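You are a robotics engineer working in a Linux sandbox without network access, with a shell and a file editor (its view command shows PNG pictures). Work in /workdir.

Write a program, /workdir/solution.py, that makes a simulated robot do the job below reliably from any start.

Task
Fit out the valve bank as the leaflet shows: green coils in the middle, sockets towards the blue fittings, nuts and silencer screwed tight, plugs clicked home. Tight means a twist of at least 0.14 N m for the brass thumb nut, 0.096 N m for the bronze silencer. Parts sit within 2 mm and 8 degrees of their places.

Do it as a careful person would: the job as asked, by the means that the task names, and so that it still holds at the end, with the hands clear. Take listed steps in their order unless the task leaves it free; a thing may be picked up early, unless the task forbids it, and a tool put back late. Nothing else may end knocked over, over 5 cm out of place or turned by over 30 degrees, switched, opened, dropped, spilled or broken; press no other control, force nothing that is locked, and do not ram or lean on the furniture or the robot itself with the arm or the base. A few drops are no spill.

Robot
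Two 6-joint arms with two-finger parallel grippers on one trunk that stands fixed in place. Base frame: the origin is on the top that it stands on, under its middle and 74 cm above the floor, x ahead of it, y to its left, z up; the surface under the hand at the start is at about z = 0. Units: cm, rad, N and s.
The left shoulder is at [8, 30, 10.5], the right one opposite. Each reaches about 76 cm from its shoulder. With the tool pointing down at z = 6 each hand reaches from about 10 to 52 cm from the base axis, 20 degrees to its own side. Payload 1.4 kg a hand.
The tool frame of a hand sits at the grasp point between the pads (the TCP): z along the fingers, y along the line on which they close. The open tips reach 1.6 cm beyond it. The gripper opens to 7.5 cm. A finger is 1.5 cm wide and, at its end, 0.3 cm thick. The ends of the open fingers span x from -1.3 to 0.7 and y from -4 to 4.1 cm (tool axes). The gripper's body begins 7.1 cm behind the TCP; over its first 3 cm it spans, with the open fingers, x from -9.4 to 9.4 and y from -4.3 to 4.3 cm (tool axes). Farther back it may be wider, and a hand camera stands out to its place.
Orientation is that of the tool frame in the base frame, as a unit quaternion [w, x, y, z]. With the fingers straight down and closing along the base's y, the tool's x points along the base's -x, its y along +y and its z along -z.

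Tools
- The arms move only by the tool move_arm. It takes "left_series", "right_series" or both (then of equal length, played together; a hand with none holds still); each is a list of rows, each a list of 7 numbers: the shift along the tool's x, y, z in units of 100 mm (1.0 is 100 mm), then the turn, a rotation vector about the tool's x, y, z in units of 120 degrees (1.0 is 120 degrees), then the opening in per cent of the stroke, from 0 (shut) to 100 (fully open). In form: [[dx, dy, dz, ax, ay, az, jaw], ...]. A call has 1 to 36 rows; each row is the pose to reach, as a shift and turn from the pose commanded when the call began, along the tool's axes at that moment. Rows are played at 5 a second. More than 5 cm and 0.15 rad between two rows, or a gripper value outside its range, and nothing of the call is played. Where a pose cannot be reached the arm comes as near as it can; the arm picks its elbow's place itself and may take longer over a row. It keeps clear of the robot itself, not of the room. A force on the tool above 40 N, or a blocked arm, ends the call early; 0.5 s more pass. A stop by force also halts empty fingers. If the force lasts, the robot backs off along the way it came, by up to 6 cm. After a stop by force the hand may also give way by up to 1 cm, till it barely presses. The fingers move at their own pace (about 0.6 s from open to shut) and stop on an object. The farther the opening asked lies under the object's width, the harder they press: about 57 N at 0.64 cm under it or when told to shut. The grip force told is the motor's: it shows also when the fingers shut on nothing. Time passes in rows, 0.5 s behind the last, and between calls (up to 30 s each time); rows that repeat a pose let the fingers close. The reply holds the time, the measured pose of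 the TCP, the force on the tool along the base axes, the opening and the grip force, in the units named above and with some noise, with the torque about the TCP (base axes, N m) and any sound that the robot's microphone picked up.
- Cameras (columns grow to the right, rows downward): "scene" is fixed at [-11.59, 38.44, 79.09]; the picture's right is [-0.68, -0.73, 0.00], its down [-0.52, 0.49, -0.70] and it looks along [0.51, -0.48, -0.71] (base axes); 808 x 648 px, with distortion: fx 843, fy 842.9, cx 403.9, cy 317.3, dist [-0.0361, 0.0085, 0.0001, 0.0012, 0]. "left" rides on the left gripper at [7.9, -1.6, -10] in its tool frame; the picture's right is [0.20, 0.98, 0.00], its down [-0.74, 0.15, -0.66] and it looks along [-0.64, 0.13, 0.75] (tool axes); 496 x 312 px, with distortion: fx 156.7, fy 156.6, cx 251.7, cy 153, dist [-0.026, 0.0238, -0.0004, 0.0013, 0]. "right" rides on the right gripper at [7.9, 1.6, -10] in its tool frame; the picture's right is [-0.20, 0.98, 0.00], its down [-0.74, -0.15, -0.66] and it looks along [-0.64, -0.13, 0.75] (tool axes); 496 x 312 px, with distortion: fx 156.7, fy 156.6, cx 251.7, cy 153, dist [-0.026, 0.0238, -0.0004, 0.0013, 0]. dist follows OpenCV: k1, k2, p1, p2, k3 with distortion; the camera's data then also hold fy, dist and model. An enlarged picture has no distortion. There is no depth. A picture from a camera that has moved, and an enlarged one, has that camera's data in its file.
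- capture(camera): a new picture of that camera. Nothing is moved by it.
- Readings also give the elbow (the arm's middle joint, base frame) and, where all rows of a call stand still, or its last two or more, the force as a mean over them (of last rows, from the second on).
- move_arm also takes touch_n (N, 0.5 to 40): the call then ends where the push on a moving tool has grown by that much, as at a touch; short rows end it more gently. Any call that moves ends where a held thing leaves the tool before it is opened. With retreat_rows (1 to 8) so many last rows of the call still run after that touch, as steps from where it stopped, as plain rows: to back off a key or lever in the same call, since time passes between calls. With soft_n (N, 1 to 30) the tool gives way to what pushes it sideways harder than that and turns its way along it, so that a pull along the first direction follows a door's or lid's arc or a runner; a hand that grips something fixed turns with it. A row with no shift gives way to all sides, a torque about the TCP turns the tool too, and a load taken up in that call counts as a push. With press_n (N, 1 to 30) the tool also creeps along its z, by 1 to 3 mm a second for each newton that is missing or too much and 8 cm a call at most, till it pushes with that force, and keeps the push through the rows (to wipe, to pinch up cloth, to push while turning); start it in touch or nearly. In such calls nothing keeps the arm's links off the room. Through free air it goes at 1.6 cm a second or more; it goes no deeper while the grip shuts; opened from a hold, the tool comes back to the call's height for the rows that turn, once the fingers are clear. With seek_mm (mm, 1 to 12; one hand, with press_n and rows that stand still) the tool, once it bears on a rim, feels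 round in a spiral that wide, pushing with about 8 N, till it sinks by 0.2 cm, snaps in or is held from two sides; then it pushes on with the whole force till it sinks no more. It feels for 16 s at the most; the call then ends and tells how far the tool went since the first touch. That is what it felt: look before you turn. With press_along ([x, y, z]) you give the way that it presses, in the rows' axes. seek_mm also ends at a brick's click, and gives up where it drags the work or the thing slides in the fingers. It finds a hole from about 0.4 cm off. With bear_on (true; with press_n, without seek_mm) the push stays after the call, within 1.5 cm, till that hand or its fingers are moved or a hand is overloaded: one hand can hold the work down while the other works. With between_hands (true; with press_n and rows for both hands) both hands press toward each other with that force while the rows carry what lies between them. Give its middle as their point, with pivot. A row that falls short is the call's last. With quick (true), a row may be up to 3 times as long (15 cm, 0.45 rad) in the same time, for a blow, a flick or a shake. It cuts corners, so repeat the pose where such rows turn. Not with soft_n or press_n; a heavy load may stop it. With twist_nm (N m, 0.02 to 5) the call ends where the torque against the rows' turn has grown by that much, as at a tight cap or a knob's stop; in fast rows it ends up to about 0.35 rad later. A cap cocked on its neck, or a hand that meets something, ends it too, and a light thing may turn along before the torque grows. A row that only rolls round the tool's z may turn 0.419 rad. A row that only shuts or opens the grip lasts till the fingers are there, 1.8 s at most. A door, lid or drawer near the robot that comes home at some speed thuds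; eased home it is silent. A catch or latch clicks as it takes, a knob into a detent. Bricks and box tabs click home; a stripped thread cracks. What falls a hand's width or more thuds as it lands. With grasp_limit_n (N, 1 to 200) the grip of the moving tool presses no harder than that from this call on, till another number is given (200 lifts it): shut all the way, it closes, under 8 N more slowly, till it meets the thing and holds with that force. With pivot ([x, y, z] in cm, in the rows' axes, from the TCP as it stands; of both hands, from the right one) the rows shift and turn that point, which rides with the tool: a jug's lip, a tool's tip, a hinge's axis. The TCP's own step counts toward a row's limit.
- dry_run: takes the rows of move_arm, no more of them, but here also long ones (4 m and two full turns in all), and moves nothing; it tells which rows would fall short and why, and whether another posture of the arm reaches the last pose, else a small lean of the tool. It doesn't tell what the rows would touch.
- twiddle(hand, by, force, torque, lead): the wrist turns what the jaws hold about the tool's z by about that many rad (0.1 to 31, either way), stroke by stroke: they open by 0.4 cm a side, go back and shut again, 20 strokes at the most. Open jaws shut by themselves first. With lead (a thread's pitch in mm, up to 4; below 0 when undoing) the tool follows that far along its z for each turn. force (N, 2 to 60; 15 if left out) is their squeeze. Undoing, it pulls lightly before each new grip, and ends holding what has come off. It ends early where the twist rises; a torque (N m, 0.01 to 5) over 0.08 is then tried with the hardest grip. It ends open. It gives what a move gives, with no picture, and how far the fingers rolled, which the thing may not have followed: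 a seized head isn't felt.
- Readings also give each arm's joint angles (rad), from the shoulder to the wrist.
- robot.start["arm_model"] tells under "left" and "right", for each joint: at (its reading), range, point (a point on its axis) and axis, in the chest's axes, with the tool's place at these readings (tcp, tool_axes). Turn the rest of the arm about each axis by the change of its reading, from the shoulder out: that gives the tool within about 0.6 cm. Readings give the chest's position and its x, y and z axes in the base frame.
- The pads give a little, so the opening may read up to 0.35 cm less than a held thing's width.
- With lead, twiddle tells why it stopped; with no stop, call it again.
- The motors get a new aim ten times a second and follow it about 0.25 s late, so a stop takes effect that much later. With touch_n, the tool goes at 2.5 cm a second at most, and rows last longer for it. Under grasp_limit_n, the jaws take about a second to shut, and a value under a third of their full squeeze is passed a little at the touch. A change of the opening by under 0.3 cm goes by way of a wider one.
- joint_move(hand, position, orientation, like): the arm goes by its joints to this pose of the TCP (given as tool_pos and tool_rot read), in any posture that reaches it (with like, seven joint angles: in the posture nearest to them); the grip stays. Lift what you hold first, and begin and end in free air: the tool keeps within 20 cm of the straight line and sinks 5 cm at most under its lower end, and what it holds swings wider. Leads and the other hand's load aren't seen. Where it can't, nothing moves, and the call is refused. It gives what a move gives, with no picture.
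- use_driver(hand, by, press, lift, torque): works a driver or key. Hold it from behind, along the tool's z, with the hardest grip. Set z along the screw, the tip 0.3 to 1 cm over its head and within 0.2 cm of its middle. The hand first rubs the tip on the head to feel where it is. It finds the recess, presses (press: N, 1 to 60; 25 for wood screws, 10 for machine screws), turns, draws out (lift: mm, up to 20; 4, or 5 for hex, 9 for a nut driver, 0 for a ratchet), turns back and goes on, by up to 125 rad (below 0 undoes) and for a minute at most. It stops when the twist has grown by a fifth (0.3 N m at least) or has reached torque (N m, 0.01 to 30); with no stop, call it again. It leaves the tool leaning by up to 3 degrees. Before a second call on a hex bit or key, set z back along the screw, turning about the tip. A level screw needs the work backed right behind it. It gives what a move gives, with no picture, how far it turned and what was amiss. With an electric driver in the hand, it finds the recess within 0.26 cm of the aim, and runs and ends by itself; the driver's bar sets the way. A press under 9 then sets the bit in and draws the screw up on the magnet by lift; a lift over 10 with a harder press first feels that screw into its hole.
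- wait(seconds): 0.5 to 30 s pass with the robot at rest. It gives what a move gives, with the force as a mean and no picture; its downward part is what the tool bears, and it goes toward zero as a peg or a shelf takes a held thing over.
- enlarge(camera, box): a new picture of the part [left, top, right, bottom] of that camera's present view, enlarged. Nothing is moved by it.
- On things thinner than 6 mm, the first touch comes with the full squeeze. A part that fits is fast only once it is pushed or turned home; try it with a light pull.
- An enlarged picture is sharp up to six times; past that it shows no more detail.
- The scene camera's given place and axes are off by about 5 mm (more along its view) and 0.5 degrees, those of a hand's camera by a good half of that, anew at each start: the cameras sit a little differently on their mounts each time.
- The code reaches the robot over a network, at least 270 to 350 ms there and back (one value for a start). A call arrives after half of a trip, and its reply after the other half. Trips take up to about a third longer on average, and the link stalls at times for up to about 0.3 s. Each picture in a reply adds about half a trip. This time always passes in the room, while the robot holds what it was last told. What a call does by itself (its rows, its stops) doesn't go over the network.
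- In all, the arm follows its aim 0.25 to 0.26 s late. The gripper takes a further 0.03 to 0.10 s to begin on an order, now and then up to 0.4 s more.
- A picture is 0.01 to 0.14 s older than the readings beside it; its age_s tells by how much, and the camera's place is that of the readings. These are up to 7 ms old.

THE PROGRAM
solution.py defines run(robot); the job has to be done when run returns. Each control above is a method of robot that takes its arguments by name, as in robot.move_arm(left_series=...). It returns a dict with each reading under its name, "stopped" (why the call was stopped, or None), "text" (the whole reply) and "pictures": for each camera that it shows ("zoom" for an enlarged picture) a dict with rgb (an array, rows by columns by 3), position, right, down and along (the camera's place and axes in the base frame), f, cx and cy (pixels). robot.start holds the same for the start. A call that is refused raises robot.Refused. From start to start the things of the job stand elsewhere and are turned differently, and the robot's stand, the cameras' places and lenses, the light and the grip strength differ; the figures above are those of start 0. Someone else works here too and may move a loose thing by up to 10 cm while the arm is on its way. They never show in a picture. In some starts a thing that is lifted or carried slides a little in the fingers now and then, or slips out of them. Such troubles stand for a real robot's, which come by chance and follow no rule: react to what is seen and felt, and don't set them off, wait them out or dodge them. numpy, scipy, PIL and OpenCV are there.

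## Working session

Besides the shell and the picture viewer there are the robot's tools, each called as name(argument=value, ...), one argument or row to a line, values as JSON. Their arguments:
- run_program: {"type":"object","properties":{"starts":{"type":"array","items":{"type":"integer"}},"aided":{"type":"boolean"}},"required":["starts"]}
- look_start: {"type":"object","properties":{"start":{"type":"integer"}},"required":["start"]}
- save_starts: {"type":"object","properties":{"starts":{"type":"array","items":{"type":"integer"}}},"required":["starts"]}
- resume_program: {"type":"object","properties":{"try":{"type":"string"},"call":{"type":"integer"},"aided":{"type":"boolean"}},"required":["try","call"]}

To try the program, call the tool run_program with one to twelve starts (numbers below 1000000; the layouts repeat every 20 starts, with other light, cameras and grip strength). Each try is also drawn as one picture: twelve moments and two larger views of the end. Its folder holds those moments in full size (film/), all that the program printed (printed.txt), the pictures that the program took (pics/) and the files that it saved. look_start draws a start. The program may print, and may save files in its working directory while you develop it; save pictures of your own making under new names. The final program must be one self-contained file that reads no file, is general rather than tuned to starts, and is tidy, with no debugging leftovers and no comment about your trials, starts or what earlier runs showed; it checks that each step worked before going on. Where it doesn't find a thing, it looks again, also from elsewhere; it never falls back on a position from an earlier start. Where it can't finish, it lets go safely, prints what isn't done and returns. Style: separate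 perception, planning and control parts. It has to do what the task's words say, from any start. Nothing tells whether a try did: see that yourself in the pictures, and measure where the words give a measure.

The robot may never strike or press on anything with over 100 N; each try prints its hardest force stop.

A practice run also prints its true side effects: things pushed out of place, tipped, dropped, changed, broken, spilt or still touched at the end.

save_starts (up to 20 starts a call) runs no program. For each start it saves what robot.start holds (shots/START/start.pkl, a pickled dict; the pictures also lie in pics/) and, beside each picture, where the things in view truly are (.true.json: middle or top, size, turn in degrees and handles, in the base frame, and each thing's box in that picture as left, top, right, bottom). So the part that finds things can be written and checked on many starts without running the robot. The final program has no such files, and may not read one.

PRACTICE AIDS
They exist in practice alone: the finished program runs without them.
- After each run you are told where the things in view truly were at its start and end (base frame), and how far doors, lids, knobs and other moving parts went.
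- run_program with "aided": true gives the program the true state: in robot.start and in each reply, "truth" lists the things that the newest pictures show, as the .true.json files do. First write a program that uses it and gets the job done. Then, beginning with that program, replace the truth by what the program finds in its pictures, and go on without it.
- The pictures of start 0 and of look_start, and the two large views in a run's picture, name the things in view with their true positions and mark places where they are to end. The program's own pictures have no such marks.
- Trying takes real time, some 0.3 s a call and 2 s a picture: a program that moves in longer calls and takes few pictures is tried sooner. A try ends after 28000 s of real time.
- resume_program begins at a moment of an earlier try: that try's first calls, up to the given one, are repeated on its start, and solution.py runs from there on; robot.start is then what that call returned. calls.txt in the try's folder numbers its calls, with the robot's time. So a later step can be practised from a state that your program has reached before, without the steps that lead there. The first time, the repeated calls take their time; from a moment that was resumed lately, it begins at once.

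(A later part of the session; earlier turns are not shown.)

```bash
cd /workdir/dev; cat p2_fit.py p3_recognise.py
```

```text
class Picture:
    """An undistorted picture. Its camera frame has x to the right, y down and z along the view."""

    def __init__(self, rgb, focal, centre):
        self.rgb, self.focal, self.centre = np.asarray(rgb), focal, np.array(centre, float)
        self.size = np.array(self.rgb.shape[1::-1])
        self.smooth = cv2.GaussianBlur(self.rgb.astype(np.float32), (0, 0), 0.7)

    def window(self, place, half, count=64):
        """A small square picture of what lies within `half` cm round a place in the camera frame."""
        middle = self.project(place)
        scale = count * place[2] ** 2 / (2 * half * self.focal * norm(place))
        corner = (count - 1) / 2 - scale * middle
        blurred = cv2.GaussianBlur(self.rgb, (0, 0), max(0.3 / scale, 0.3))
        rgb = cv2.warpAffine(blurred, np.c_[np.eye(2) * scale, corner], (count, count), borderMode=cv2.BORDER_REPLICATE)
        return Picture(rgb, self.focal * scale, self.centre * scale + corner)

    def project(self, points):
        return self.focal * points[..., :2] / np.maximum(points[..., 2:], 0.3) + self.centre

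    def rays(self, pixels):
        return np.concatenate([(pixels - self.centre) / self.focal, np.ones_like(pixels[..., :1])], axis=-1)

    def canvas(self, value=0):
        return np.full(self.rgb.shape[:2], value, np.uint8)

    def shows(self, pixels, border=2):
        return ((pixels > border) & (pixels < self.size - 1 - border)).all(axis=-1)

    def paint(self, canvas, shape, frame, value=None):
        """Draws a shape at this pose in the camera frame, in its colours or all in one value."""
        for corners, colour in shape.patches(inverse(frame)[:3, 3]):
            pixels = self.project(cut_at_lens(apply(frame, corners)))
            if len(pixels) > 2:
                hull = cv2.convexHull(np.round(pixels * 8).astype(np.int32))
                cv2.fillConvexPoly(canvas, hull, colour if value is None else value, shift=3)
        return canvas

    def edge_profiles(self, pixels, normals, reach):
        """The contrast across lines through the pixels, for offsets from -reach to reach along the normals."""
        offsets = np.arange(-reach - 1, reach + 2)[None, :, None]
        colours = 0
        for sideways in (-1.3, 0, 1.3):
            grid = (pixels + sideways * normals[:, ::-1] * (1, -1))[:, None] + offsets * normals[:, None]
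            colours = colours + cv2.remap(self.smooth, grid.astype(np.float32), None, cv2.INTER_LINEAR,
                                          borderMode=cv2.BORDER_REPLICATE) / 3
        change = colours[:, 2:] - colours[:, :-2]
        change -= 0.55 * change.mean(axis=2, keepdims=True)
        level = colours.mean(axis=(1, 2))[:, None]
        return np.linalg.norm(change, axis=2) / (2.0 + 0.035 * level)


def told_camera(data):
    """The pose of a picture's camera in the base frame, as the robot tells it."""
    axes = Rotation.from_matrix(np.array([data["right"], data["down"], data["along"]]).T).as_matrix()
    return pose(axes, data["position"])


def read_picture(reply):
    data = reply["pictures"]["zoom"]
    return Picture(data["rgb"], data["f"], (data["cx"], data["cy"])), told_camera(data)


def cut_at_lens(corners):
    """Points whose hull is the part of a convex solid that lies in front of the camera."""
    ahead = corners[:, 2] > 0.5
    if ahead.all():
        return corners
    front, back = corners[ahead][:, None], corners[~ahead][None]
    cuts = back + (front - back) * ((0.5 - back[..., 2:]) / (front[..., 2:] - back[..., 2:]))
    return np.vstack([corners[ahead], cuts.reshape(-1, 3)])


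def hidden(points, hiders):
    """Which points in the camera frame lie behind one of the hiders, each a shape, its pose and a margin."""
    result = np.zeros(len(points), bool)
    for shape, frame, margin in hiders:
        near = np.linalg.norm(np.cross(unit(points), apply(frame, shape.middle)), axis=1) < shape.radius + 2 * margin
        if near.any():
            into = inverse(frame)
            result[near] |= shape.hides(into[:3, 3], apply(into, points[near]), margin)
    return result


def seen_lines(shape, frame, hiders=()):
    """The line samples of a shape at this pose in the camera frame that nothing hides, in the shape's own frame."""
    eye = inverse(frame)[:3, 3]
    points, tangents = shape.outline(eye)
    places = apply(frame, points)
    seen = (places[:, 2] > 2) & ~shape.hides(eye, points) & ~hidden(places, hiders)
    return points[seen], tangents[seen]


def image_lines(picture, frame, points, tangents):
    """Where line samples fall in a picture: pixels, normals, and which of them it shows well enough."""
    pixels = picture.project(apply(frame, points))
    along = picture.project(apply(frame, points + 0.01 * tangents)) - pixels
    size = picture.focal * 0.01 / np.maximum(apply(frame, points)[:, 2], 0.3)
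    usable = picture.shows(pixels) & (np.linalg.norm(along, axis=1) > 0.3 * size)
    return pixels, unit(along)[:, ::-1] * (1, -1), usable


def find_edges(picture, pixels, normals, sigma):
    """For each line sample the offset to the likeliest edge, and how far that edge can be trusted (0 to 1)."""
    reach = int(2.2 * sigma + 2)
    contrast = picture.edge_profiles(pixels, normals, reach)
    middle = contrast[:, 1:-1]
    peaks = (middle >= contrast[:, :-2]) & (middle > contrast[:, 2:])
    offsets = np.arange(1 - reach, reach)
    merit = peaks * middle / (middle + 2.5) * np.exp(-0.5 * (offsets / (sigma + 0.5)) ** 2)
    rows, best = np.arange(len(pixels)), merit.argmax(axis=1)
    before, peak, after = (contrast[rows, best + step] for step in range(3))
    fine = np.clip(0.5 * (before - after) / np.minimum(before - 2 * peak + after, -1e-6), -0.5, 0.5)
    return offsets[best] + fine, peaks[rows, best] * np.clip((peak - 0.35) / 0.9, 0, 1)


class Fit:
    """A pose found from edges, with the share of the lines that have an edge under them and its information."""

    def __init__(self, frame, support=0.0, count=0, information=np.zeros((6, 6))):
        self.frame, self.support, self.count, self.information = frame, support, count, information


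def fit_edges(shape, frame, pictures, prior, information, hiders=(), search=0.3):
    """Refines a pose in the camera frame so that the shape's lines lie on the edges of pictures from one place.

    The pose is drawn towards `prior` by `information`; `search` is how far off the lines may be at first (cm).
    """
    result = Fit(frame)
    for stage, share in enumerate((1, 0.7, 0.5, 0.3, 0.2, 0.1, 0.05, 0)):
        if stage % 3 == 0:
            points, tangents = seen_lines(shape, frame, hiders)
        if len(points) < 8:
            return Fit(frame)
        distance = np.median(apply(frame, points)[:, 2])
        matches = []
        for picture in pictures:
            pixels, normals, usable = image_lines(picture, frame, points, tangents)
            if usable.any():
                sigma = float(np.clip(share * search * picture.focal / distance, 0.9, 16))
                offsets, trust = find_edges(picture, pixels[usable], normals[usable], sigma)
                edges = pixels[usable] + offsets[:, None] * normals[usable]
                matches.append((picture, points[usable], edges, normals[usable], trust, sigma))
        if not matches:
            return Fit(frame)
        for _ in range(3):
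            normal, pull, hits = np.zeros((6, 6)), np.zeros(6), []
            for picture, where, edges, normals, trust, sigma in matches:
                place = apply(frame, where)
                misses = np.sum((edges - picture.project(place)) * normals, axis=1)
                slopes = np.c_[normals, -np.sum(normals * place[:, :2], axis=1) / place[:, 2]]
                slopes *= picture.focal / place[:, 2:]
                slopes = np.c_[slopes, np.cross(place - frame[:3, 3], slopes)]
                weights = trust / (1 + (misses / (0.75 * sigma)) ** 2) ** 2 / (1.0 + sigma) ** 2
                normal += slopes.T @ (slopes * weights[:, None])
                pull += slopes.T @ (weights * misses)
                hits.append(trust * np.exp(-0.5 * (misses / 0.9) ** 2))
            frame = nudge(frame, np.linalg.solve(normal + information, pull + information @ gap(prior, frame)))
        hits = np.concatenate(hits)
        result = Fit(frame, float(hits.mean()), len(hits), normal)
    return result


def search_edges(shape, frame, picture, hiders, turn_range, roll_range, scales):
    """Poses near `frame`, best first, whose lines lie on many edges, for a camera that may point a little elsewhere."""
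    points, tangents = seen_lines(shape, frame, hiders)
    _, normals, usable = image_lines(picture, frame, points, tangents)
    if usable.sum() < 20:
        return []
    keep = np.flatnonzero(usable)[::1 + usable.sum() // 350]
    place, bins = apply(frame, points[keep]), np.round(np.arctan2(*normals[keep].T[::-1]) / np.pi * 8).astype(int) % 8
    across, down = (cv2.Sobel(picture.smooth, -1, *order) / 4 for order in ((1, 0), (0, 1)))
    level = 2.0 + 0.035 * picture.smooth.mean(axis=2)
    maps = np.array([np.linalg.norm(np.cos(a) * across + np.sin(a) * down, axis=2) / level
                     for a in np.arange(8) * np.pi / 8], np.float32)
    maps = np.clip(maps - 0.5 * np.roll(maps, 4, axis=0) - 0.7, 0, 2)
    maps = np.array([cv2.GaussianBlur(one, (0, 0), 1.0) - cv2.GaussianBlur(one, (0, 0), 6) for one in maps])
    maps[:, [0, -1]], maps[:, :, [0, -1]] = 0, 0
    step, centre, found = 1.6 / picture.focal, np.median(place, axis=0), []
    steps = np.arange(-int(turn_range / step), int(turn_range / step) + 1) * step
    pans = Rotation.from_rotvec([(a, b, 0) for a in steps for b in steps]).as_matrix().astype(np.float32)
    for roll in np.arange(-roll_range, roll_range + 1e-6, 1.5 * DEG):
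        for scale in scales:
            change = pose(turn(unit(centre) * roll), centre * scale)
            moved = np.swapaxes(pans @ apply(change, place).T.astype(np.float32), 1, 2)
            pixels = np.clip(picture.project(moved) + 0.5, 0, picture.size - 1).astype(int)
            scores = maps[bins, pixels[..., 1], pixels[..., 0]].mean(axis=1)
            found.append((scores.max(), pose(pans[scores.argmax()]) @ change @ frame))
    return [frame for _, frame in sorted(found, key=lambda one: -one[0])]




# Each material's log red/green, log blue/green and log brightness, measured from the board's, with their spreads.
TINTS = [(MAT, (-0.55, 0.10, -0.50), (0.07, 0.045, 0.35)), (BOARD, (0.02, -0.02, -0.10), (0.045, 0.045, 0.30)),
         (PALE, (-0.07, 0.15, 0.00), (0.04, 0.05, 0.33)), (BLACK, (-0.06, 0.17, -1.60), (0.08, 0.12, 0.42)),
         (GREEN, (-0.72, -0.29, -0.90), (0.17, 0.07, 0.35)), (GREEN, (-1.15, -0.46, -1.80), (0.28, 0.12, 0.50)),
         (ORANGE, (0.51, -0.78, -0.60), (0.06, 0.22, 0.30)), (ORANGE, (0.37, -0.36, -0.25), (0.06, 0.12, 0.25)),
         (BRASS, (0.15, -0.62, -0.55), (0.05, 0.15, 0.33)), (BRASS, (-0.08, -0.55, -0.90), (0.10, 0.12, 0.30)),
         (BRASS, (0.07, -0.36, -0.05), (0.04, 0.08, 0.20)), (BRONZE, (0.21, -0.36, -0.78), (0.04, 0.06, 0.27))]


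def materials(rgb, white):
    """For each material the chance that a pixel shows it, given the board's colour in this camera."""
    red, green, blue = np.moveaxis(np.log((rgb + np.float32(4)) / np.float32(white + 4)), -1, 0)
    features = red - green, blue - green, (red + green + blue) / 3
    odds = np.zeros((8,) + red.shape, np.float32)
    for material, centres, spreads in TINTS:
        distance = sum(((feature - centre) / width) ** 2 for feature, centre, width in zip(features, centres, spreads))
        odds[material] += (1 + distance / 5) ** -4 * float(np.prod(spreads) ** -0.5)
    return odds / (odds.sum(axis=0) + 0.02)


class Part:
    """A part with its pose in the site frame; `score` tells how much of a picture that pose explains."""

    def __init__(self, kind, frame, score=0.0, support=0.0, sure=False):
        self.kind, self.frame, self.score, self.support, self.sure = kind, frame, score, support, sure

    @property
    def middle(self):
        return apply(self.frame, self.kind.shape.middle)


class Closeup:
    """An enlarged picture of a place where a part seems to lie, and the search for that part's pose in it."""

    def __init__(self, picture, camera, white, place, half, hiders):
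        self.picture, self.camera, self.into, self.hiders = picture, camera, inverse(camera), hiders
        self.place = place
        self.window = picture.window(apply(self.into, place), half)
        rays = self.window.rays(np.indices(self.window.size).T.reshape(-1, 2).astype(float))
        self.clear = picture.shows(picture.project(rays), 0) & ~hidden(rays * self.depths(rays)[:, None], hiders)
        self.clear = self.clear.reshape(self.window.size)
        chances = materials(self.window.rgb, white)
        chances[[BRASS, BRONZE]] += 0.5 * chances[[BRONZE, BRASS]]
        chances[PALE] += 0.5 * chances[BOARD]
        self.gains = (2 * chances - 1) * self.clear
        self.pixel_area = (apply(self.into, place)[2] / self.window.focal) ** 2

    def depths(self, rays):
        """How far along each ray something must be, at the most, to hide the part."""
        sinking = np.maximum(-rays @ self.camera[2, :3], 0.05)
        return np.minimum(apply(self.into, self.place)[2], (self.camera[2, 3] - ground(self.place) - 0.3) / sinking)

    def belief(self, part):
        """How firmly a fit is held to this pose, and how likely such a pose is."""
        if part.kind.lean(part.frame) > 5 * DEG:
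            return spread((0.6, 0.6, 0.4), 15, self.into[:3, :3]), 0.88
        return spread((0.6, 0.6, 0.1), (1.5, 1.5, 15), self.into[:3, :3]), 1.0

    def render(self, kind, frame):
        return self.window.paint(self.window.canvas(255), kind.shape, self.into @ frame)

    def lay(self, kind, rotation, point):
        """The pose on the ground, so turned, in which the part's middle is in line with this point."""
        eye, place = self.camera[:3, 3], point
        for _ in range(2):
            height = apply(kind.set_down(rotation, place), kind.shape.middle)[2]
            place = eye + (point - eye) * (height - eye[2]) / (point[2] - eye[2])
        return pose(rotation, place - rotation @ kind.shape.middle)

    def slide(self, kind, rotation, point):
        """The part, so turned, at the place near this point where its colours match best."""
        frame = self.lay(kind, rotation, point)
        image, reach = self.render(kind, frame), 10
        scores = sum(cv2.matchTemplate(np.pad(self.gains[colour], reach), np.float32(image == colour), cv2.TM_CCORR)
                     for colour in np.unique(image)[:-1]) + np.zeros((2 * reach + 1,) * 2)
        middle = apply(self.into @ frame, kind.shape.middle)
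        offset = np.array(np.unravel_index(scores.argmax(), scores.shape))[::-1] - reach
        point = apply(self.camera, middle + np.r_[offset * middle[2] / self.window.focal, 0])
        return Part(kind, self.lay(kind, rotation, point), scores.max() * self.pixel_area)

    def tilt(self, part):
        """The part turned, in any direction, for as long as its colours match better."""
        for step in (20 * DEG, 20 * DEG, 10 * DEG, 10 * DEG):
            trials = [self.slide(part.kind, turn(axis * step) @ part.frame[:3, :3], part.middle)
                      for axis in (X, -X, Y, -Y, Z, -Z)]
            part = max([part] + trials, key=lambda trial: trial.score)
        return part

    def refine(self, part):
        """The part fitted to the picture's edges, and judged by these and by its colours."""
        kind, start, (belief, likelihood) = part.kind, self.into @ part.frame, self.belief(part)
        fit = fit_edges(kind.shape, start, [self.picture], start, belief, self.hiders, 0.2)
        frame = self.camera @ fit.frame
        image = self.render(kind, frame)
        body = image < 255
        gain = np.take_along_axis(self.gains, np.where(body, image, 0)[None], axis=0)[0][body].sum()
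        shown = max((body & self.clear).sum(), 1)
        around = (cv2.dilate(np.uint8(body), np.ones((7, 7))) > 0) & ~body
        spill = np.mean(self.gains[kind.colours[0]][around] > 0) if around.any() else 1
        sure = gain / shown > 0.5 and fit.support > 0.4 and shown > 0.55 * body.sum() and spill < 0.45
        result = Part(kind, frame, gain * self.pixel_area * (0.3 + fit.support) * likelihood, fit.support, sure)
        result.note = (gain / shown, fit.support, shown / max(body.sum(), 1), spill)
        return result

    def recognise(self, kinds, expected=None):
        """The part of one of these kinds that explains the picture best."""
        leads = []
        for kind, up in ((kind, up) for kind in kinds for up in kind.rests):
            trials = ranked(self.slide(kind, rotation, self.place) for rotation in kind.turned_up(up, 15 * DEG))
            leads += distinct(trials, 3)
        leads = [lead for lead in ranked(leads) if lead.score >= 0.6 * max(one.score for one in leads)][:6]
        tilted = ranked(map(self.tilt, leads[:4]))
        leads += distinct([one for one in tilted if one.kind.lean(one.frame) > 5 * DEG], 3) + ([expected] if expected else [])
        leads += [Part(SILENCER, lead.frame @ spin(Z * angle * DEG)) for lead in leads[:2] if lead.kind is SILENCER
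                  and abs(lead.frame[2, 2]) > 0.3 for angle in (15, 30, 45)]
        return ranked(map(self.refine, leads))[0] if leads else Part(kinds[0], shift(*self.place))


def ranked(parts):
    return sorted(parts, key=lambda part: -part.score)


def distinct(parts, count):
    """The first few of these parts that are not turned much like one before them."""
    kept = []
    for part in parts:
        turns = (part.frame @ part.kind.copies)[:, :3, :3]
        if all(np.sum(turns * other.frame[:3, :3], axis=(1, 2)).max() < 1 + 2 * np.cos(35 * DEG) for other in kept):
            kept.append(part)
    return kept[:count]


class HeldCloseup(Closeup):
    """A closeup of a part between the jaws. Poses are in the tool frame, where the pads leave it one way to turn."""

    def depths(self, rays):
        return np.full(len(rays), apply(self.into, self.place)[2] - 0.5)

    def lay(self, kind, rotation, point):
        return pose(rotation, point - rotation @ kind.shape.middle)

    def belief(self, part):
        return spread((0.4, 0.3, 0.4), (2, 10, 2), self.into[:3, :3]), 1.0

    def recognise(self, kinds, expected=None):
        kind, rotation = expected.kind, expected.frame[:3, :3]
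        best = ranked(map(self.refine, (expected, self.slide(kind, rotation, expected.middle))))[0]
        if best.support > 0.6 and best.sure:
            return best
        trials = [self.slide(kind, turn(Y * angle) @ rotation, expected.middle) for angle in np.arange(0, 360, 12) * DEG]
        if kind is SILENCER:
            trials = ranked(trials)[:1]
            trials = [Part(kind, trials[0].frame @ spin(Z * angle * DEG)) for angle in (0, 15, 30, 45)]
            return ranked([best, *map(self.refine, trials)])[0]
        return ranked([best, *map(self.refine, distinct(ranked(trials), 4))])[0]


def find_board(picture, camera):
    """The site frame in the base frame, from the board's outline on the mat, and how well that outline matched."""
    cell, half = 0.5, np.array([22.0, 36.0])
    middle = np.array([(BOARD_EDGES[0] + BOARD_EDGES[1]) / 2, 0, 0])

    def plane(xs, ys):
        return np.stack([*np.meshgrid(xs, ys, indexing="ij"), np.full((len(xs), len(ys)), BOARD_TOP)], axis=-1)

    points = plane(np.arange(-5, 75, cell), np.arange(-65, 65, cell))
    pixels = picture.project(apply(inverse(camera), points))
    red, green, blue = np.moveaxis(cv2.remap(picture.smooth, np.float32(pixels), None, cv2.INTER_LINEAR) + 4, -1, 0)
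    mat = (red < 0.75 * green) & (blue < 1.15 * green) & (blue > 0.75 * green)
    wood = (red > 0.95 * green) & (blue < 0.85 * red) & (green > 80)
    found = []
    for yaw in np.arange(-30, 30.1, 1.5) * DEG:
        local = plane(*(np.arange(-one, one + 0.1, cell) for one in half)) @ turn(Z * yaw) + middle
        outside = np.max(np.abs(local - middle)[..., :2] - (BOARD_EDGES[1] - middle[0], BOARD_EDGES[3]), axis=-1)
        inner, outer = (outside < 0) & (outside > -3), (outside > 0) & (outside < 3)
        scores = cv2.matchTemplate(np.float32(wood) - mat, np.float32(inner) - outer, cv2.TM_CCORR) / (inner | outer).sum()
        corner = np.unravel_index(scores.argmax(), scores.shape)
        found.append((float(scores.max()), pose(turn(Z * yaw), np.r_[points[corner][:2] + half, 0]) @ shift(*-middle)))
    score, frame = max(found, key=lambda one: one[0])
    return frame, score
```

```bash
cd /workdir/dev; cat p4_arm.py p5_scene.py
```

```text
class Linkage:
    """An arm as its readings have it: a swivel, three pitch joints, a side tilt and a roll."""

    AXES = (2, 1, 1, 1, 0, 2)

    def __init__(self, start, side):
        model, used = start["arm_model"][side], [0, 1, 3, 4, 5, 6]
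        chest = pose(np.array(start["chest axes"]).T, start["chest position"])
        points, axes = apply(chest, model["point"])[used], np.array(model["axis"])[used] @ chest[:3, :3].T
        tool = chest @ pose(Rotation.from_matrix(np.array(model["tool_axes"]).T).as_matrix(), model["tcp"])
        wrist = points[5] + axes[5] * ((points[4] - points[5]) @ axes[5])
        self.foot = np.r_[points[0, :2], points[1, 2]]
        self.lengths = np.linalg.norm(np.diff([self.foot, *points[1:4], wrist], axis=0), axis=1)
        self.tip = -apply(inverse(tool), wrist)
        self.links = [shift(self.lengths[0]), *(shift(z=length) for length in self.lengths[1:]), shift(), shift(*self.tip)]
        here = self.solve(tool)
        signs = np.sign([axis @ frame[:3, own] for axis, frame, own in zip(axes, self.frames(here), self.AXES)])
        travel = np.array(model["range"])[used] - np.array(model["at"])[used, None]
        self.low, self.high = np.sort(here[:, None] + signs[:, None] * travel).T

    def frames(self, joints):
        """The frame behind each joint, and then the tool's."""
        frame, result = shift(*self.foot), []
        for index, (axis, link) in enumerate(zip(self.AXES, self.links)):
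            result.append(frame @ axis_spins(axis, joints[..., index]))
            frame = result[-1] @ link
        return result + [frame]

    def tool(self, joints):
        return self.frames(joints)[-1]

    def solve(self, tools):
        """The joint angles for tool poses. Out of reach, the elbow comes out straight or folded, beyond its range."""
        offset, upper, fore, hand = self.lengths
        wrist = tools[..., :3, 3] - tools[..., :3, :3] @ self.tip - self.foot
        swivel = np.arctan2(wrist[..., 1], wrist[..., 0])
        axes = axis_spins(2, -swivel) @ tools
        pitch = np.arctan2(axes[..., 0, 2], axes[..., 2, 2]) % (2 * np.pi)
        out = np.hypot(wrist[..., 0], wrist[..., 1]) - offset - hand * np.sin(pitch)
        up = wrist[..., 2] - hand * np.cos(pitch)
        elbow = np.arccos(np.clip((out ** 2 + up ** 2 - upper ** 2 - fore ** 2) / (2 * upper * fore), -1, 1))
        shoulder = np.arctan2(out, up) - np.arctan2(fore * np.sin(elbow), upper + fore * np.cos(elbow))
        return np.stack([swivel, shoulder, elbow, pitch - shoulder - elbow, -np.arcsin(np.clip(axes[..., 1, 2], -1, 1)),
                         np.arctan2(axes[..., 1, 0], axes[..., 1, 1])], axis=-1)

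    def room(self, joints):
        """How far the joint that is nearest to an end of its range, or the elbow to being straight, is from it."""
        return np.minimum(np.minimum(joints - self.low, self.high - joints).min(axis=-1), joints[..., 2] - 0.3)


class Calibration:
    """Where an arm's tool truly is in the site frame, learnt from what its camera sees of the board.

    The unknowns are, for each joint, its offset, its sag under gravity and its backlash; then the error of the
    arm's foot and that of the tool. What they leave unexplained in the newest sight holds for postures near it.
    """

    DOUBT = np.r_[[2.5 * DEG] * 6, [0.8 * DEG] * 6, [0.2 * DEG] * 6, 2.0, 2.0, 0.4, 0.5 * DEG, 0.5 * DEG, 1.5 * DEG, [0.12] * 3,
                  [0.4 * DEG] * 3]
    LEVERS = np.array([40, 40, 30, 10, 8, 4])
    SCATTER = np.linalg.inv(spread(0.05, 0.15))

    def __init__(self, linkage, base):
        self.linkage, self.base = linkage, base
        self.values, self.covariance = np.zeros(30), np.diag(self.DOUBT ** 2)
        self.newest, self.leftover = np.zeros(6), np.zeros(6)

    def bends(self, joints, values):
        frames = self.linkage.frames(joints)
        weight = carry(frames[-1], np.array([[-4.0, 0, -9.0]]))[..., 0, :]
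        levers = np.stack([np.cross(frame[..., :3, axis], weight - frame[..., :3, 3])[..., 2]
                           for frame, axis in zip(frames, Linkage.AXES)], axis=-1)
        return values[..., :6] + values[..., 6:12] * levers / self.LEVERS + values[..., 12:18] * np.tanh(levers)

    def predict(self, joints, values):
        """The tool pose for each set of values."""
        tools = self.linkage.tool(joints + self.bends(joints, values))
        return np.array([nudge(self.base, one[18:24]) @ tool @ nudge(np.eye(4), one[24:])
                         for tool, one in zip(tools, values)])

    def slopes(self, joints):
        tools = self.predict(joints, self.values + 1e-4 * np.vstack([np.zeros(30), np.eye(30)]))
        return tools[0], np.array([gap(tool, tools[0]) for tool in tools[1:]]).T / 1e-4

    def tool(self, joints):
        nearness = np.exp(-np.sum((joints - self.newest) ** 2) / 0.3)
        return nudge(self.predict(joints, self.values[None])[0], nearness * self.leftover)

    def doubt(self, joints):
        """The covariance of the tool's pose."""
        slopes = self.slopes(joints)[1]
        return slopes @ self.covariance @ slopes.T + self.SCATTER

    def learn(self, joints, tool, information):
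        """Takes in a measured tool pose."""
        weight = information @ np.linalg.inv(np.eye(6) + self.SCATTER @ information)
        before, trust = self.values, np.linalg.inv(self.covariance)
        for _ in range(3):
            expected, slopes = self.slopes(joints)
            self.covariance = np.linalg.inv(trust + slopes.T @ weight @ slopes)
            pull = slopes.T @ weight @ gap(tool, expected) + trust @ (before - self.values)
            self.values = self.values + self.covariance @ pull
        self.newest = joints
        self.leftover = self.SCATTER @ weight @ gap(tool, self.predict(joints, self.values[None])[0])

    def rough_joints(self, tools):
        """The joint readings for many true tool poses, good enough for planning."""
        base, offset = nudge(self.base, self.values[18:24]), nudge(np.eye(4), self.values[24:])
        joints = self.linkage.solve(inverse(base) @ tools @ inverse(offset))
        return joints - self.bends(joints, self.values)

    def rough_tools(self, joints):
        base, offset = nudge(self.base, self.values[18:24]), nudge(np.eye(4), self.values[24:])
        return base @ self.linkage.tool(joints + self.bends(joints, self.values)) @ offset

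    def joints(self, tool):
        aim = tool
        for _ in range(3):
            aim = nudge(aim, gap(tool, self.tool(self.rough_joints(aim))))
        return self.rough_joints(aim)


CELL, MAP_CORNER, MAP_SIZE = 0.2, np.array([-42.0, -66.0]), np.array([440, 660])
MAP = np.dstack([*(MAP_CORNER[:, None, None] + CELL * (np.indices(MAP_SIZE) + 0.5)), np.zeros(MAP_SIZE)])


def disc(radius):
    return cv2.getStructuringElement(cv2.MORPH_ELLIPSE, (2 * round(radius / CELL) + 1,) * 2)


class Scene:
    """What is known of the table: the loose and the fitted parts, the leaflet, and where the mat lies bare."""

    def __init__(self):
        self.loose, self.fitted = [], []
        self.leaflet, self.leaflet_found = shift(BOARD_EDGES[1] + 3), False
        self.bare = (np.abs(MAP[..., 1]) < 30) & (MAP[..., 0] < BOARD_EDGES[1] + 3)
        self.covered = np.zeros(MAP_SIZE, bool)
        self.posts = []     # the robot's own trunk and feet: place, radius, height

    def heap(self):
        """The likely height of whatever lies on the mat and is too large to be a part."""
        large = cv2.morphologyEx(np.uint8(~self.bare), cv2.MORPH_OPEN, disc(2.0))
        large[apply(inverse(self.leaflet), MAP)[..., 0] > 0] &= np.uint8(np.abs(MAP[..., 1]) > 33)[
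            apply(inverse(self.leaflet), MAP)[..., 0] > 0]
        large[MAP[..., 0] < -24] = 0
        inward = cv2.distanceTransform(large, cv2.DIST_L2, 3) * CELL
        return np.where(large, np.minimum(1.5 + 1.6 * inward, 15), -5).astype(np.float32)

    def within_reach(self, place):
        on_post = any(norm((place - post)[:2]) < radius for post, radius, _ in self.posts)
        return -26 < place[0] < 30 and abs(place[1]) < 46 and not on_post


class Eye:
    """A hand's camera. It finds its own place from the board, and then the parts."""

    def __init__(self, robot, arm, scene):
        self.robot, self.arm, self.scene = robot, arm, scene
        told = robot.start["pictures"][arm.side]
        self.size = np.array(np.shape(told["rgb"])[1::-1])
        self.told_mount = inverse(arm.read) @ told_camera(told)
        self.mount, self.mount_information = self.told_mount, spread(0.25, 0.4)
        self.white, self.wide, self.chances, self.located = np.array([182.0, 170.0, 140.0]), None, None, False

    @property
    def camera(self):
        return self.arm.tool @ self.mount

    def shoot(self, corner, size):
        box = [int(round(edge)) for edge in (*corner, *(corner + size))]
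        picture, camera = read_picture(self.robot.enlarge(camera=self.arm.side, box=box))
        self.arm.read = camera @ inverse(self.told_mount)
        return picture

    def zoom(self, place, half):
        """An enlarged picture of what lies within `half` cm round a place in the site frame."""
        local = apply(inverse(self.camera), place)
        height = 2 * half * self.wide.focal * norm(local) / max(local[2], 2) ** 2
        size = self.size * np.clip(height / self.size[1], 1 / 6, 1)
        return self.shoot(np.clip(self.wide.project(local) - size / 2, 0, self.size - size), size)

    def hand_hiders(self, margin=0.15):
        into, held = inverse(self.mount), self.arm.held
        hiders = [(gripper_shape(round(self.arm.width, 1)), into, margin)]
        return hiders + ([(held.kind.shape, into @ held.frame, 0.3)] if held else [])

    def hiders(self, without=None):
        into = inverse(self.camera)
        parts = [part for part in self.scene.loose + self.scene.fitted if part is not without]
        return self.hand_hiders() + [(part.kind.shape, into @ part.frame, 0.05) for part in parts]

    def find_mount(self):
        """Corrects the camera's place on the tool from the fingers that it sees."""
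        self.wide = self.shoot(np.zeros(2), self.size)
        pictures = [self.wide, self.zoom(apply(self.arm.tool, -0.5 * Z), 2 + self.arm.width / 5)]
        shape, known = gripper_shape(round(self.arm.width, 2)), inverse(self.mount)
        fit = fit_edges(shape, known, pictures[:1], known, self.mount_information, search=0.4)
        fit = fit_edges(shape, fit.frame, pictures, known, self.mount_information, search=0.15)
        if fit.support > 0.45:
            self.mount, self.mount_information = inverse(fit.frame), self.mount_information + 0.1 * fit.information

    def look(self, *zooms):
        """Takes a wide picture and enlarged ones (each a place and a half width), and finds the camera's place."""
        self.wide = self.shoot(np.zeros(2), self.size)
        pictures = [self.zoom(*zoom) for zoom in zooms]
        self.located = self.locate([self.wide] + pictures)
        if self.located:
            seen = self.wide.paint(self.wide.canvas(255), BOARD_SHAPE, inverse(self.camera))
            board = self.wide.smooth[(seen == BOARD) & ~self.covered(self.hiders())]
            if len(board) > 6000:
                self.white = np.median(board, axis=0) * 165 / np.median(board, axis=0).mean()
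        self.chances = materials(self.wide.smooth, self.white)
        return pictures

    def locate(self, pictures):
        arm, hiders, expected = self.arm, self.hiders(), inverse(self.camera)
        rotation, doubt = expected[:3, :3], arm.calibration.doubt(arm.joints)
        effect = -np.block([[rotation, rotation @ np.cross(np.eye(3), arm.tool[:3, 3])], [0 * rotation, rotation]])
        belief = np.linalg.inv(4 * effect @ doubt @ effect.T)
        starts, lost = [expected], np.trace(doubt[3:, 3:]) > (1.5 * DEG) ** 2
        if lost:
            starts = search_edges(BOARD_SHAPE, expected, self.wide, hiders, 14 * DEG, 9 * DEG, np.arange(-4, 5) * 0.03)[:6]
        fits = [fit_edges(BOARD_SHAPE, start, [self.wide], expected, belief, hiders, search)
                for start in starts for search in (0.3, 0.7)]
        fit = max(fits, key=lambda one: one.support, default=Fit(expected))
        if len(pictures) > 1:
            fit = fit_edges(BOARD_SHAPE, fit.frame, pictures, expected, belief, hiders, 0.1)
        self.note = (fit.support, fit.count, gap(inverse(self.mount @ fit.frame), arm.tool))
        if fit.support < 0.5 or fit.count < (250 if lost else 60):
            return False
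        arm.calibration.learn(arm.joints, inverse(self.mount @ fit.frame), 0.2 * effect.T @ fit.information @ effect)
        return True

    def covered(self, hiders, rim=2):
        """The pixels of the wide picture that show these shapes."""
        canvas = self.wide.canvas()
        for shape, frame, _ in hiders:
            self.wide.paint(canvas, shape, frame, 1)
        return cv2.dilate(canvas, np.ones((2 * rim + 1,) * 2)) > 0

    def map_mat(self):
        """Notes where the wide picture shows bare mat."""
        local = apply(inverse(self.camera), MAP)
        pixels = np.float32(self.wide.project(local))
        self.scene.bare |= (cv2.remap(self.chances[MAT], pixels, None, cv2.INTER_LINEAR) > 0.6) & (local[..., 2] > 3)

    def leaflet_evidence(self, frames):
        """For each of these poses of the leaflet, how much of its lower outline has paper inside and mat outside."""
        along, up = np.linspace(-20.5, 20.5, 42), np.outer(np.linspace(0.5, 4, 8), turn(Y * 27 * DEG) @ Z)
        inside = np.vstack([np.outer(along, Y) + up[0], up + 20.4 * Y, up - 20.4 * Y])
        outside = np.vstack([np.outer(along, Y) - 0.6 * X, up + 21.6 * Y, up - 21.6 * Y])
        shares = []
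        for points, image in ((inside, self.chances[PALE]), (outside, self.chances[MAT])):
            pixels = np.float32(self.wide.project(carry(inverse(self.camera) @ frames, points)))
            shares.append(cv2.remap(image, pixels, None, cv2.INTER_LINEAR))
        return np.sum(shares[0] * shares[1], axis=1)

    def closeup(self, kinds, place, picture=None, expected=None):
        """The part that lies at a place."""
        half = max(kind.shape.radius for kind in kinds) + 1
        picture = picture or self.zoom(place, half + 0.3)
        hiders = self.hiders(expected) + [(BOARD_SHAPE, inverse(self.camera), -0.15)]
        return Closeup(picture, self.camera, self.white, place, half, hiders).recognise(kinds, expected)

    def held_part(self, picture=None):
        """The part between the jaws, with its pose in the tool frame."""
        held = self.arm.held
        half = held.kind.shape.radius + 1
        picture = picture or self.zoom(apply(self.arm.tool, held.middle), half)
        hiders = self.hand_hiders(-0.02)[:1]
        return HeldCloseup(picture, self.mount, self.white, held.middle, half, hiders).recognise([held.kind], held)

    def is_gone(self, part):
        """Whether the wide picture shows that a part is no longer where it was."""
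        local = apply(inverse(self.camera), part.middle)
        if local[2] < 4 or norm(local) > 38 or not self.wide.shows(self.wide.project(local), 8):
            return False
        body = self.wide.paint(self.wide.canvas(255), part.kind.shape, inverse(self.camera) @ part.frame)
        body = np.isin(body, part.kind.colours)
        shown = body & ~self.covered(self.hiders(part))
        if shown.sum() < 0.6 * body.sum() + 10 or hidden(local[None], [(BOARD_SHAPE, inverse(self.camera), 0.2)])[0]:
            return False
        return self.chances[part.kind.colours][:, shown].sum(axis=0).mean() < 0.3

    def strays(self, kinds):
        """Places where the wide picture has a patch in the colour of these kinds that no known thing explains."""
        camera, places = self.camera, []
        known = self.covered(self.hiders() + [(LEAFLET_SHAPE, inverse(camera) @ self.scene.leaflet, 0),
                                              (STEMS_SHAPE, inverse(camera), 0)])
        colours = sorted({colour for kind in kinds for colour in kind.colours})
        mask = cv2.morphologyEx(np.uint8((self.chances[colours].sum(axis=0) > 0.5) & ~known), cv2.MORPH_OPEN, np.ones((3, 3)))
        _, _, stats, centres = cv2.connectedComponentsWithStats(cv2.morphologyEx(mask, cv2.MORPH_CLOSE, np.ones((3, 3))))
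        radius = min(kind.shape.radius for kind in kinds)
        for count, ray in zip(stats[1:, cv2.CC_STAT_AREA], self.wide.rays(centres[1:])):
            direction, place = camera[:3, :3] @ ray, camera[:3, 3]
            for _ in range(2):
                depth = (camera[2, 3] - ground(place) - 1.3) / max(-direction[2], 0.01)
                place = camera[:3, 3] + depth * direction
            area = count * (depth / self.wide.focal) ** 2 / norm(ray)
            if 0.3 < area / radius ** 2 < 9 and depth * norm(ray) < 45 and self.scene.within_reach(place):
                places.append(place)
        return sorted(places, key=lambda place: norm(place - camera[:3, 3]))
```

```bash
cd /workdir/dev; cat p6_plan.py p7_control.py
```

```text
# ======================================================================================================================
# Planning
# ======================================================================================================================

FINGERTIP = 1.587
JAW_PLAY = 1.1      # how much wider than a part the jaws open round it
HOVER = 3.0         # how far above a grasp or a setting-down the hand stops to look
DOWN = np.diag([-1.0, 1.0, -1.0, 1.0])


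def stamp(heights, shape, frame):
    """Raises a height map to the top of each solid of a shape."""
    for corners, _, _ in shape.solids:
        corners = apply(frame, corners)
        cells = cv2.convexHull(np.round(((corners[:, :2] - MAP_CORNER) / CELL - 0.5)[:, ::-1] * 8).astype(np.int32))
        np.maximum(heights, cv2.fillConvexPoly(np.zeros_like(heights), cells, float(corners[:, 2].max()), shift=3), heights)
    return heights


BOARD_HEIGHTS = stamp(np.zeros(MAP_SIZE, np.float32), BOARD_SHAPE, shift())


@functools.lru_cache(maxsize=None)
def hand_points(width):
    """Points over the gripper, in the tool frame, with all that its fingers sweep as they open round this width."""
    points = []
    for side in (-1, 1):
        sections = np.array(finger_sections(width, side))
        sections[:, 2:, 1] += side * JAW_PLAY / 2
        for level, count in ((0, 3), (0.25, 3), (0.55, 4), (1, 4), (1.3, 4), (1.65, 4), (2, 4)):
            lower = min(int(level), 1)
            section = sections[lower] + (level - lower) * (sections[lower + 1] - sections[lower])
            points += [*np.linspace(section[2], section[3], count), *section[:2]]
    points += [(x, y, -7.1) for x in np.linspace(-9.4, 0.6, 5) for y in np.linspace(-4.3, 4.3, 4)]
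    points += [(x, y, z) for x, z in ((4, -8), (7.5, -8.8), (10.2, -9.2), (10.2, -12.5), (-9.4, -10)) for y in (-3, 0, 3)]
    return np.array(points)


WRIST_POINTS = np.array([(x, y, z) for x in (-9.5, -5, 4) for y in (-3.3, 3.3) for z in (-3.3, 3.3)])


class Terrain:
    """The heights of all that a hand must keep clear of, grown by three margins, and those of the cloth."""

    MARGINS = ((0.2, 0.03, 25.0), (0.6, 0.08, 0.5), (1.6, 0.16, 0.12))     # sideways, upward per cm from the tips, cost

    def __init__(self, scene, without=None):
        self.heights = BOARD_HEIGHTS.copy()
        behind, along, _ = np.moveaxis(apply(inverse(scene.leaflet), MAP), -1, 0)
        sheet = (behind > -0.2) & ((np.abs(along) < 21.6) | (not scene.leaflet_found))
        self.heights[sheet] = np.minimum((behind[sheet] + 0.4) / np.tan(27 * DEG), 27)
        for place, radius, height in scene.posts:
            self.heights[np.linalg.norm(MAP[..., :2] - place[:2], axis=-1) < radius] = height
        for part in scene.loose + scene.fitted:
            if part is not without:
                stamp(self.heights, part.kind.shape, part.frame)
        self.levels = [cv2.dilate(self.heights, disc(margin)) for margin, _, _ in self.MARGINS]
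        self.cloth = scene.heap()

    @staticmethod
    def cells(points):
        cells = np.clip(((points[..., :2] - MAP_CORNER) / CELL).astype(np.int32), 0, MAP_SIZE - 1)
        return cells[..., 0] * MAP_SIZE[1] + cells[..., 1]

    def crowding(self, linkage, tools, joints, points):
        """The cost of how near the hand comes to things, for each of these tool poses."""
        wrists = tools @ shift(*-linkage.tip) @ axis_spins(2, -joints[:, 5])
        lever = np.r_[np.linalg.norm(points - FINGERTIP * Z, axis=1), [20] * len(WRIST_POINTS)]
        points = np.concatenate([carry(tools, points), carry(wrists, WRIST_POINTS)], axis=1)
        cells, cost = self.cells(points), 0
        for level, (_, slope, weight) in zip(self.levels, self.MARGINS):
            cost = cost + weight * np.clip((level.take(cells) + 0.1 + slope * lever - points[..., 2]).max(axis=1), 0, 1.5)
        return cost + 0.4 * np.maximum((self.cloth.take(cells) + 0.5 - points[..., 2]).max(axis=1), 0)

    def spots(self, radius, count=20):
        """Places, well spread, where a flat and free patch of this radius lies."""
        flat = cv2.dilate(self.heights, disc(radius)) - cv2.erode(self.heights, disc(radius)) < 0.05
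        free = flat & (np.abs(self.heights - ground(MAP)) < 0.05) & (cv2.dilate(self.cloth, disc(radius + 2)) < 0)
        free &= (MAP[..., 0] > -17) & (MAP[..., 0] < 15) & (np.abs(MAP[..., 1]) < 27)
        places = (MAP + self.heights[..., None] * Z)[::2, ::2][free[::2, ::2]]
        distances, spots = np.linalg.norm(places - (-12, 0, 0), axis=1) * -1 + 1e3, []
        for _ in range(min(count, len(places))):
            spots.append(places[distances.argmax()])
            distances = np.minimum(distances, np.linalg.norm((places - spots[-1]) * (1, 1, 4), axis=1))
        return spots


class Grasp:
    """A pose of the tool in a part's frame, the part's width there, and what such a grasp costs."""

    def __init__(self, frame, width, cost=0.0):
        self.frame, self.width, self.cost = frame, width, cost


@functools.lru_cache(maxsize=None)
def grasps_of(kind):
    grasps = []
    for closing, width, point, stands in kind.holds:
        for sign, angle, (rank, (depth, offset)) in itertools.product((1, -1)[:1 + (kind.folds == 1)],
                                                                     np.arange(0, 360, 15) * DEG, enumerate(stands)):
            frame = pose(swing(Y, sign * closing) @ turn(Y * angle), point) @ shift(offset, 0, depth - FINGERTIP)
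            if kind.shape.distance(apply(frame, hand_points(width + 0.3))).min() > 0.05:
                grasps.append(Grasp(frame, width, 0.12 * rank))
    return grasps


class Options:
    """Ways to hold a part at given placements. Each placement has a number, shared by those that look alike."""

    def __init__(self, grasps, rotations, places, numbers, steepest):
        frames = np.array([grasp.frame for grasp in grasps])
        axes = np.einsum("pi,gij->pgj", rotations[:, 2, :3], frames[:, :3, :3])
        level = np.abs(axes[..., 1])
        turned, self.grasp = np.nonzero((level <= max(level.min() + 0.06, 0.06)) & (-axes[..., 2] > np.cos(steepest)))
        self.number = (numbers[turned] + (numbers.max() + 1) * np.arange(len(places))[:, None]).ravel()
        self.placement = np.concatenate([shift(*place) @ rotations[turned] for place in places])
        self.grasp = np.tile(self.grasp, len(places))
        self.tool = self.placement @ frames[self.grasp]
        self.width = np.array([grasp.width for grasp in grasps])[self.grasp]
        self.bias = np.array([grasp.cost for grasp in grasps])[self.grasp] + 0.5 * (1 + self.tool[:, 2, 2])

    def costs(self, arm, terrain, rise, sweep=(0.0,)):
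        """What each way costs for an arm that comes down to it from `rise` above and may roll to these angles."""
        calibration, linkage = arm.calibration, arm.linkage
        costs = np.full(len(self.tool), np.inf)
        for width in np.unique(self.width):
            rows = np.flatnonzero(self.width == width)
            for rows in np.array_split(rows, 1 + len(rows) // 4000):
                room = linkage.room(calibration.rough_joints(shift(z=rise) @ self.tool[rows]))
                rows, room, crowding = rows[room > 0.03], room[room > 0.03], 0
                for roll in sweep:
                    tools = self.tool[rows] @ spin(Z * roll)
                    joints = calibration.rough_joints(tools)
                    room = np.minimum(room, linkage.room(joints))
                    crowding = np.maximum(crowding, terrain.crowding(linkage, tools, joints, hand_points(width)))
                costs[rows] = np.where(room > 0.03, self.bias[rows] + crowding + 2 * np.maximum(0.15 - room, 0), np.inf)
        for tool in arm.failures:
            costs[np.abs(self.tool - tool)[:, :3].reshape(-1, 12).max(axis=1) < 0.6] += 3
        return costs


def least(count, groups, values):
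    result = np.full(count, np.inf)
    np.minimum.at(result, groups, values)
    return result


class Route:
    """The cheapest ways to bring one part to its seat: at once, or by setting it down and taking it anew."""

    RISKS = {(NUT, 1): 1.5, (SILENCER, 0): 0.8, (PLUG, 0): 0.1}

    def __init__(self, arms, scene, part, step):
        self.arms, self.part, self.kind, self.step = arms, part, part.kind, step
        self.terrain, self.grasps = Terrain(scene, part), grasps_of(part.kind)
        self.rests, self.spots, self.values = None, None, None
        seats = self.seats(self.grasps)
        self.onward = {arm: least(len(self.grasps), seats.grasp, self.seat_costs(seats, arm)) for arm in arms}

    def seats(self, grasps):
        return Options(grasps, self.step.seat @ self.kind.copies, [0 * Z], np.zeros(self.kind.folds, int),
                       6 * DEG if self.step.torque else 35 * DEG)

    def seat_costs(self, seats, arm):
        sweep = (0, -50 * DEG, 50 * DEG) if self.step.torque else (0,)
        facing = 0.1 * (1 + seats.tool[:, 0, 0])
        return seats.costs(arm, self.terrain, self.step.depth + 0.6, sweep) + 3 * (1 + seats.tool[:, 2, 2]) + facing

    def stops(self, grasps):
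        options = Options(grasps, self.rests[0], self.spots, self.rests[1], 50 * DEG)
        options.bias += self.rests[2][options.number % (self.rests[1].max() + 1)] / 2
        return options

    def allow_stops(self):
        """Works out what it costs to go on from each pose in which the part could be set down."""
        kind, rotations, numbers, risks = self.kind, [], [], []
        lying = self.part.frame[2, 2] < 0.9
        for index, up in enumerate(kind.rests[:3 if kind.folds == 1 else 2] if lying else kind.rests[:1]):
            for rotation in kind.turned_up(up, 15 * DEG):
                frame = pose(rotation, -rotation @ kind.shape.middle)
                frame = shift(z=-apply(frame, kind.shape.corners)[:, 2].min()) @ frame
                rotations += list(frame @ kind.copies)
                numbers += [len(risks)] * kind.folds
                risks.append(self.RISKS.get((kind, index), 0.0))
        self.rests = np.array(rotations), np.array(numbers), np.array(risks)
        self.spots = self.terrain.spots(kind.shape.radius + 0.3)
        stops = self.stops(self.grasps)
        costs = {arm: stops.costs(arm, self.terrain, HOVER) for arm in self.arms}
        for _ in range(3):
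            self.values = np.min([least(len(risks) * len(self.spots), stops.number,
                                        1 + costs[arm] + self.onward[arm][stops.grasp]) for arm in self.arms], axis=0)
            for arm in self.arms:
                detour = least(len(self.grasps), stops.grasp, costs[arm] + self.values[stops.number])
                self.onward[arm] = np.minimum(self.onward[arm], detour)

    def pick(self, frame, preferred=None):
        """The cost, the arm and the grasp with which to take the part from this pose."""
        options = Options(self.grasps, frame @ self.kind.copies, [0 * Z], np.zeros(self.kind.folds, int), 50 * DEG)
        costs = {arm: options.costs(arm, self.terrain, HOVER) for arm in self.arms}
        if preferred:
            arm, tool = preferred
            costs[arm] = costs[arm] - 0.3 * (np.sum(options.tool[:, :3, :3] * tool[:3, :3], axis=(1, 2)) > 2.96)
        while True:
            totals = np.array([costs[arm] + self.onward[arm][options.grasp] for arm in self.arms])
            if self.values is not None or totals.min(initial=np.inf) < 1.6:
                break
            self.allow_stops()
        if not np.isfinite(totals).any():
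            return np.inf, None, None
        side, best = np.unravel_index(totals.argmin(), totals.shape)
        return totals.min(), self.arms[side], Grasp(inverse(frame) @ options.tool[best], options.width[best])

    def place(self, arm):
        """The pose to which the arm should bring the part that it holds, and whether that is its seat."""
        frame, kind = arm.held.frame, self.kind
        across = spin(Z * (heading(frame[1, :3]) - np.pi / 2)) if kind.folds > 4 else shift()
        grasps = [Grasp(inverse(frame @ across), round(arm.width, 1))]
        seats = self.seats(grasps)
        costs = self.seat_costs(seats, arm)
        if self.values is None and costs.min(initial=np.inf) > 1.6:
            self.allow_stops()
        if self.values is not None:
            stops = self.stops(grasps)
            distances = np.linalg.norm(stops.tool[:, :3, 3] - arm.tool[:3, 3], axis=1)
            totals = stops.costs(arm, self.terrain, HOVER) + np.minimum(self.values[stops.number], 50) + 0.004 * distances
            if totals.min(initial=np.inf) < costs.min(initial=np.inf):
                return stops.placement[totals.argmin()] @ inverse(across), False
        return (seats.placement[costs.argmin()] @ inverse(across), True) if np.isfinite(costs).any() else (None, False)


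def within_reach(arm, tool):
    """The joints for a tool pose, pitched outward or drawn inward as little as the arm's reach demands."""
    out = unit((tool[:3, 3] - apply(arm.calibration.base, arm.linkage.foot)) * (1, 1, 0))
    changes = sorted(itertools.product(np.arange(0, 50, 2), np.arange(0, 20, 2)), key=lambda one: one[0] + 4 * one[1])
    joints = arm.calibration.rough_joints(np.array([
        nudge(tool, np.r_[-inward * out, np.cross(out, Z) * pitch * DEG]) for pitch, inward in changes]))
    room = arm.linkage.room(joints)
    return np.clip(joints[np.minimum(room, 0.03).argmax()], arm.linkage.low + 0.02, arm.linkage.high - 0.02)


def spaced(linkage, waypoints, step):
    """Joint angles along a path, eased at its ends, of which none is more than `step` rows from the one before."""
    fine = np.vstack([np.linspace(a, b, 12, endpoint=False) for a, b in zip(waypoints, waypoints[1:])] + [waypoints[-1]])
    tools = linkage.tool(fine)
    turns = np.arccos(np.clip((np.sum(tools[1:, :3, :3] * tools[:-1, :3, :3], axis=(1, 2)) - 1) / 2, -1, 1))
    shifts = np.linalg.norm(np.diff(tools[:, :3, 3], axis=0), axis=1)
    run = np.r_[0, np.cumsum(np.maximum(turns / 0.14, shifts / 4.0) + 1e-9)]
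    rows = np.arange(int(np.ceil(run[-1] / step)) + 2)
    paces = np.minimum(np.minimum(rows + 1, len(rows) - rows) / 3, 1)
    return np.array([np.interp(np.cumsum(paces) / paces.sum() * run[-1], run, angles) for angles in fine.T]).T


def plan_path(arm, terrain, goal):
    """Waypoints from where the arm is to these joints: up, across at a height that clears everything, and down."""
    calibration, linkage, start = arm.calibration, arm.linkage, arm.joints
    ends = calibration.tool(start), calibration.tool(goal)
    points = hand_points(round(max(arm.width, arm.opening) - JAW_PLAY / 2, 1))
    if arm.held:
        points = np.vstack([points, apply(arm.held.frame, arm.held.kind.shape.corners[::2])])
    best = np.inf, None
    for height, back in itertools.product((0, 7, 10, 12.5, 15, 19, 23), (0, 7)):
        up, down = ([within_reach(arm, shift(-back * share ** 2, 0, share * max(height - end[2, 3], 0)) @ end)
                     for share in (0.25, 0.5, 1) if height > end[2, 3] or back] for end in ends)
        waypoints = [start, *up, *down[::-1], goal]
        joints = spaced(linkage, waypoints, 0.35)
        tools = calibration.rough_tools(joints)
        crowding = terrain.crowding(linkage, tools, joints, points)
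        away = np.min([np.linalg.norm(carry(tools, points[::20]) - apply(end, points[::20]), axis=2).max(axis=1)
                       for end in ends], axis=0)
        lowered = terrain.crowding(linkage, shift(z=-1.2) @ tools, joints, points) * (away > 3)
        best = min(best, (4 * crowding.max() + min(lowered.max(), 10) + 0.004 * len(joints), waypoints), key=lambda one: one[0])
    return best[1]


def tool_for(target, held, near):
    """The tool pose close to `near` that brings the held part to the target, or to a pose that looks the same."""
    now = near @ held.frame
    if held.kind.folds > 4:
        target = pose(swing(now[:3, 2], target[:3, 2]) @ now[:3, :3], target[:3, 3])
    else:
        target = max(target @ held.kind.copies, key=lambda copy: np.sum(copy[:3, :3] * now[:3, :3]))
    return target @ inverse(held.frame)


# ======================================================================================================================
# Control
# ======================================================================================================================

FULL_OPENING = 7.5
SHAKE = np.outer([1, -0.7, 0.45, -0.25, 0], [0.015, 0.015, -0.015, 0.025, 0.025, 0.025])


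class Setback(Exception):
    """A move did not go as planned; the job goes on from what is seen next."""


class Arm:
    """One arm: its readings, the pose that it was last told, and the part that it holds."""

    def __init__(self, robot, side, base, scene):
        self.robot, self.side = robot, side
        self.linkage = Linkage(robot.start, side)
        self.calibration = Calibration(self.linkage, base)
        self.take(robot.start)
        self.aim, self.opening = self.read, FULL_OPENING
        self.held, self.failures, self.parked = None, [], False
        self.eye = Eye(robot, self, scene)

    def take(self, reply):
        w, x, y, z = reply[f"{self.side}_tool_rot"]
        self.read = pose(Rotation.from_quat([x, y, z, w]).as_matrix(), reply[f"{self.side}_tool_pos"])
        self.width = reply[f"{self.side}_gripper_width"]
        return reply

    @property
    def joints(self):
        return self.linkage.solve(self.read)

    @property
    def tool(self):
        return self.calibration.tool(self.joints)

    def rows(self, aims):
        steps = inverse(self.aim) @ np.asarray(aims)
        jaw = np.clip(100 * self.opening / FULL_OPENING, 0, 100)
        return {f"{self.side}_series": [[*map(float, step[:3, 3] / 10), *map(float, turn_vector(step[:3, :3]) / (120 * DEG)),
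                                         float(jaw)] for step in steps]}

    def play(self, aims, **options):
        """Sends the tool through these poses, given as the readings have them."""
        reply = self.take(self.robot.move_arm(**self.rows(aims), **options))
        yielded = reply["stopped"] or "press_n" in options or norm(gap(aims[-1], self.read)[:3]) > 2
        self.aim, self.parked = self.read if yielded else aims[-1], False
        return reply

    def can_follow(self, waypoints):
        reply = self.robot.dry_run(**self.rows(self.linkage.tool(np.array(waypoints))))
        return "would fall short:" not in reply["text"]

    def follow(self, waypoints, pace=1.0, shake=0.0):
        """Moves along a path of joint angles. A fading shake at its end frees the joints from their friction."""
        joints = spaced(self.linkage, [self.linkage.solve(self.aim), *waypoints], pace)
        aims = self.linkage.tool(np.vstack([joints, joints[-1] + shake * SHAKE]) if shake else joints)
        for chunk in np.array_split(aims, 1 + (len(aims) - 1) // 36):
            reply = self.play(chunk)
            if reply["stopped"] or norm(gap(chunk[-1], self.read)[:3]) > 2:
                raise Setback(f"the {self.side} arm did not get there: {reply['stopped']}")
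        if shake:
            self.aim = self.read

    def go(self, tool, pace=0.5, shake=0.0):
        self.follow([self.calibration.joints(tool)], pace, shake)

    def grip(self, opening):
        self.opening = opening
        return self.play([self.aim])

    def trim(self, tool, tolerance, shake=0.0):
        """Moves on, against the joints' friction, till the tool is near this pose."""
        for _ in range(3):
            miss = gap(tool, self.tool)
            if norm(miss[:3]) < tolerance and norm(miss[3:]) < 12 * tolerance * DEG:
                break
            joints = self.linkage.solve(self.aim) + self.calibration.joints(tool) - self.joints
            self.follow([joints], 0.5, shake)
```

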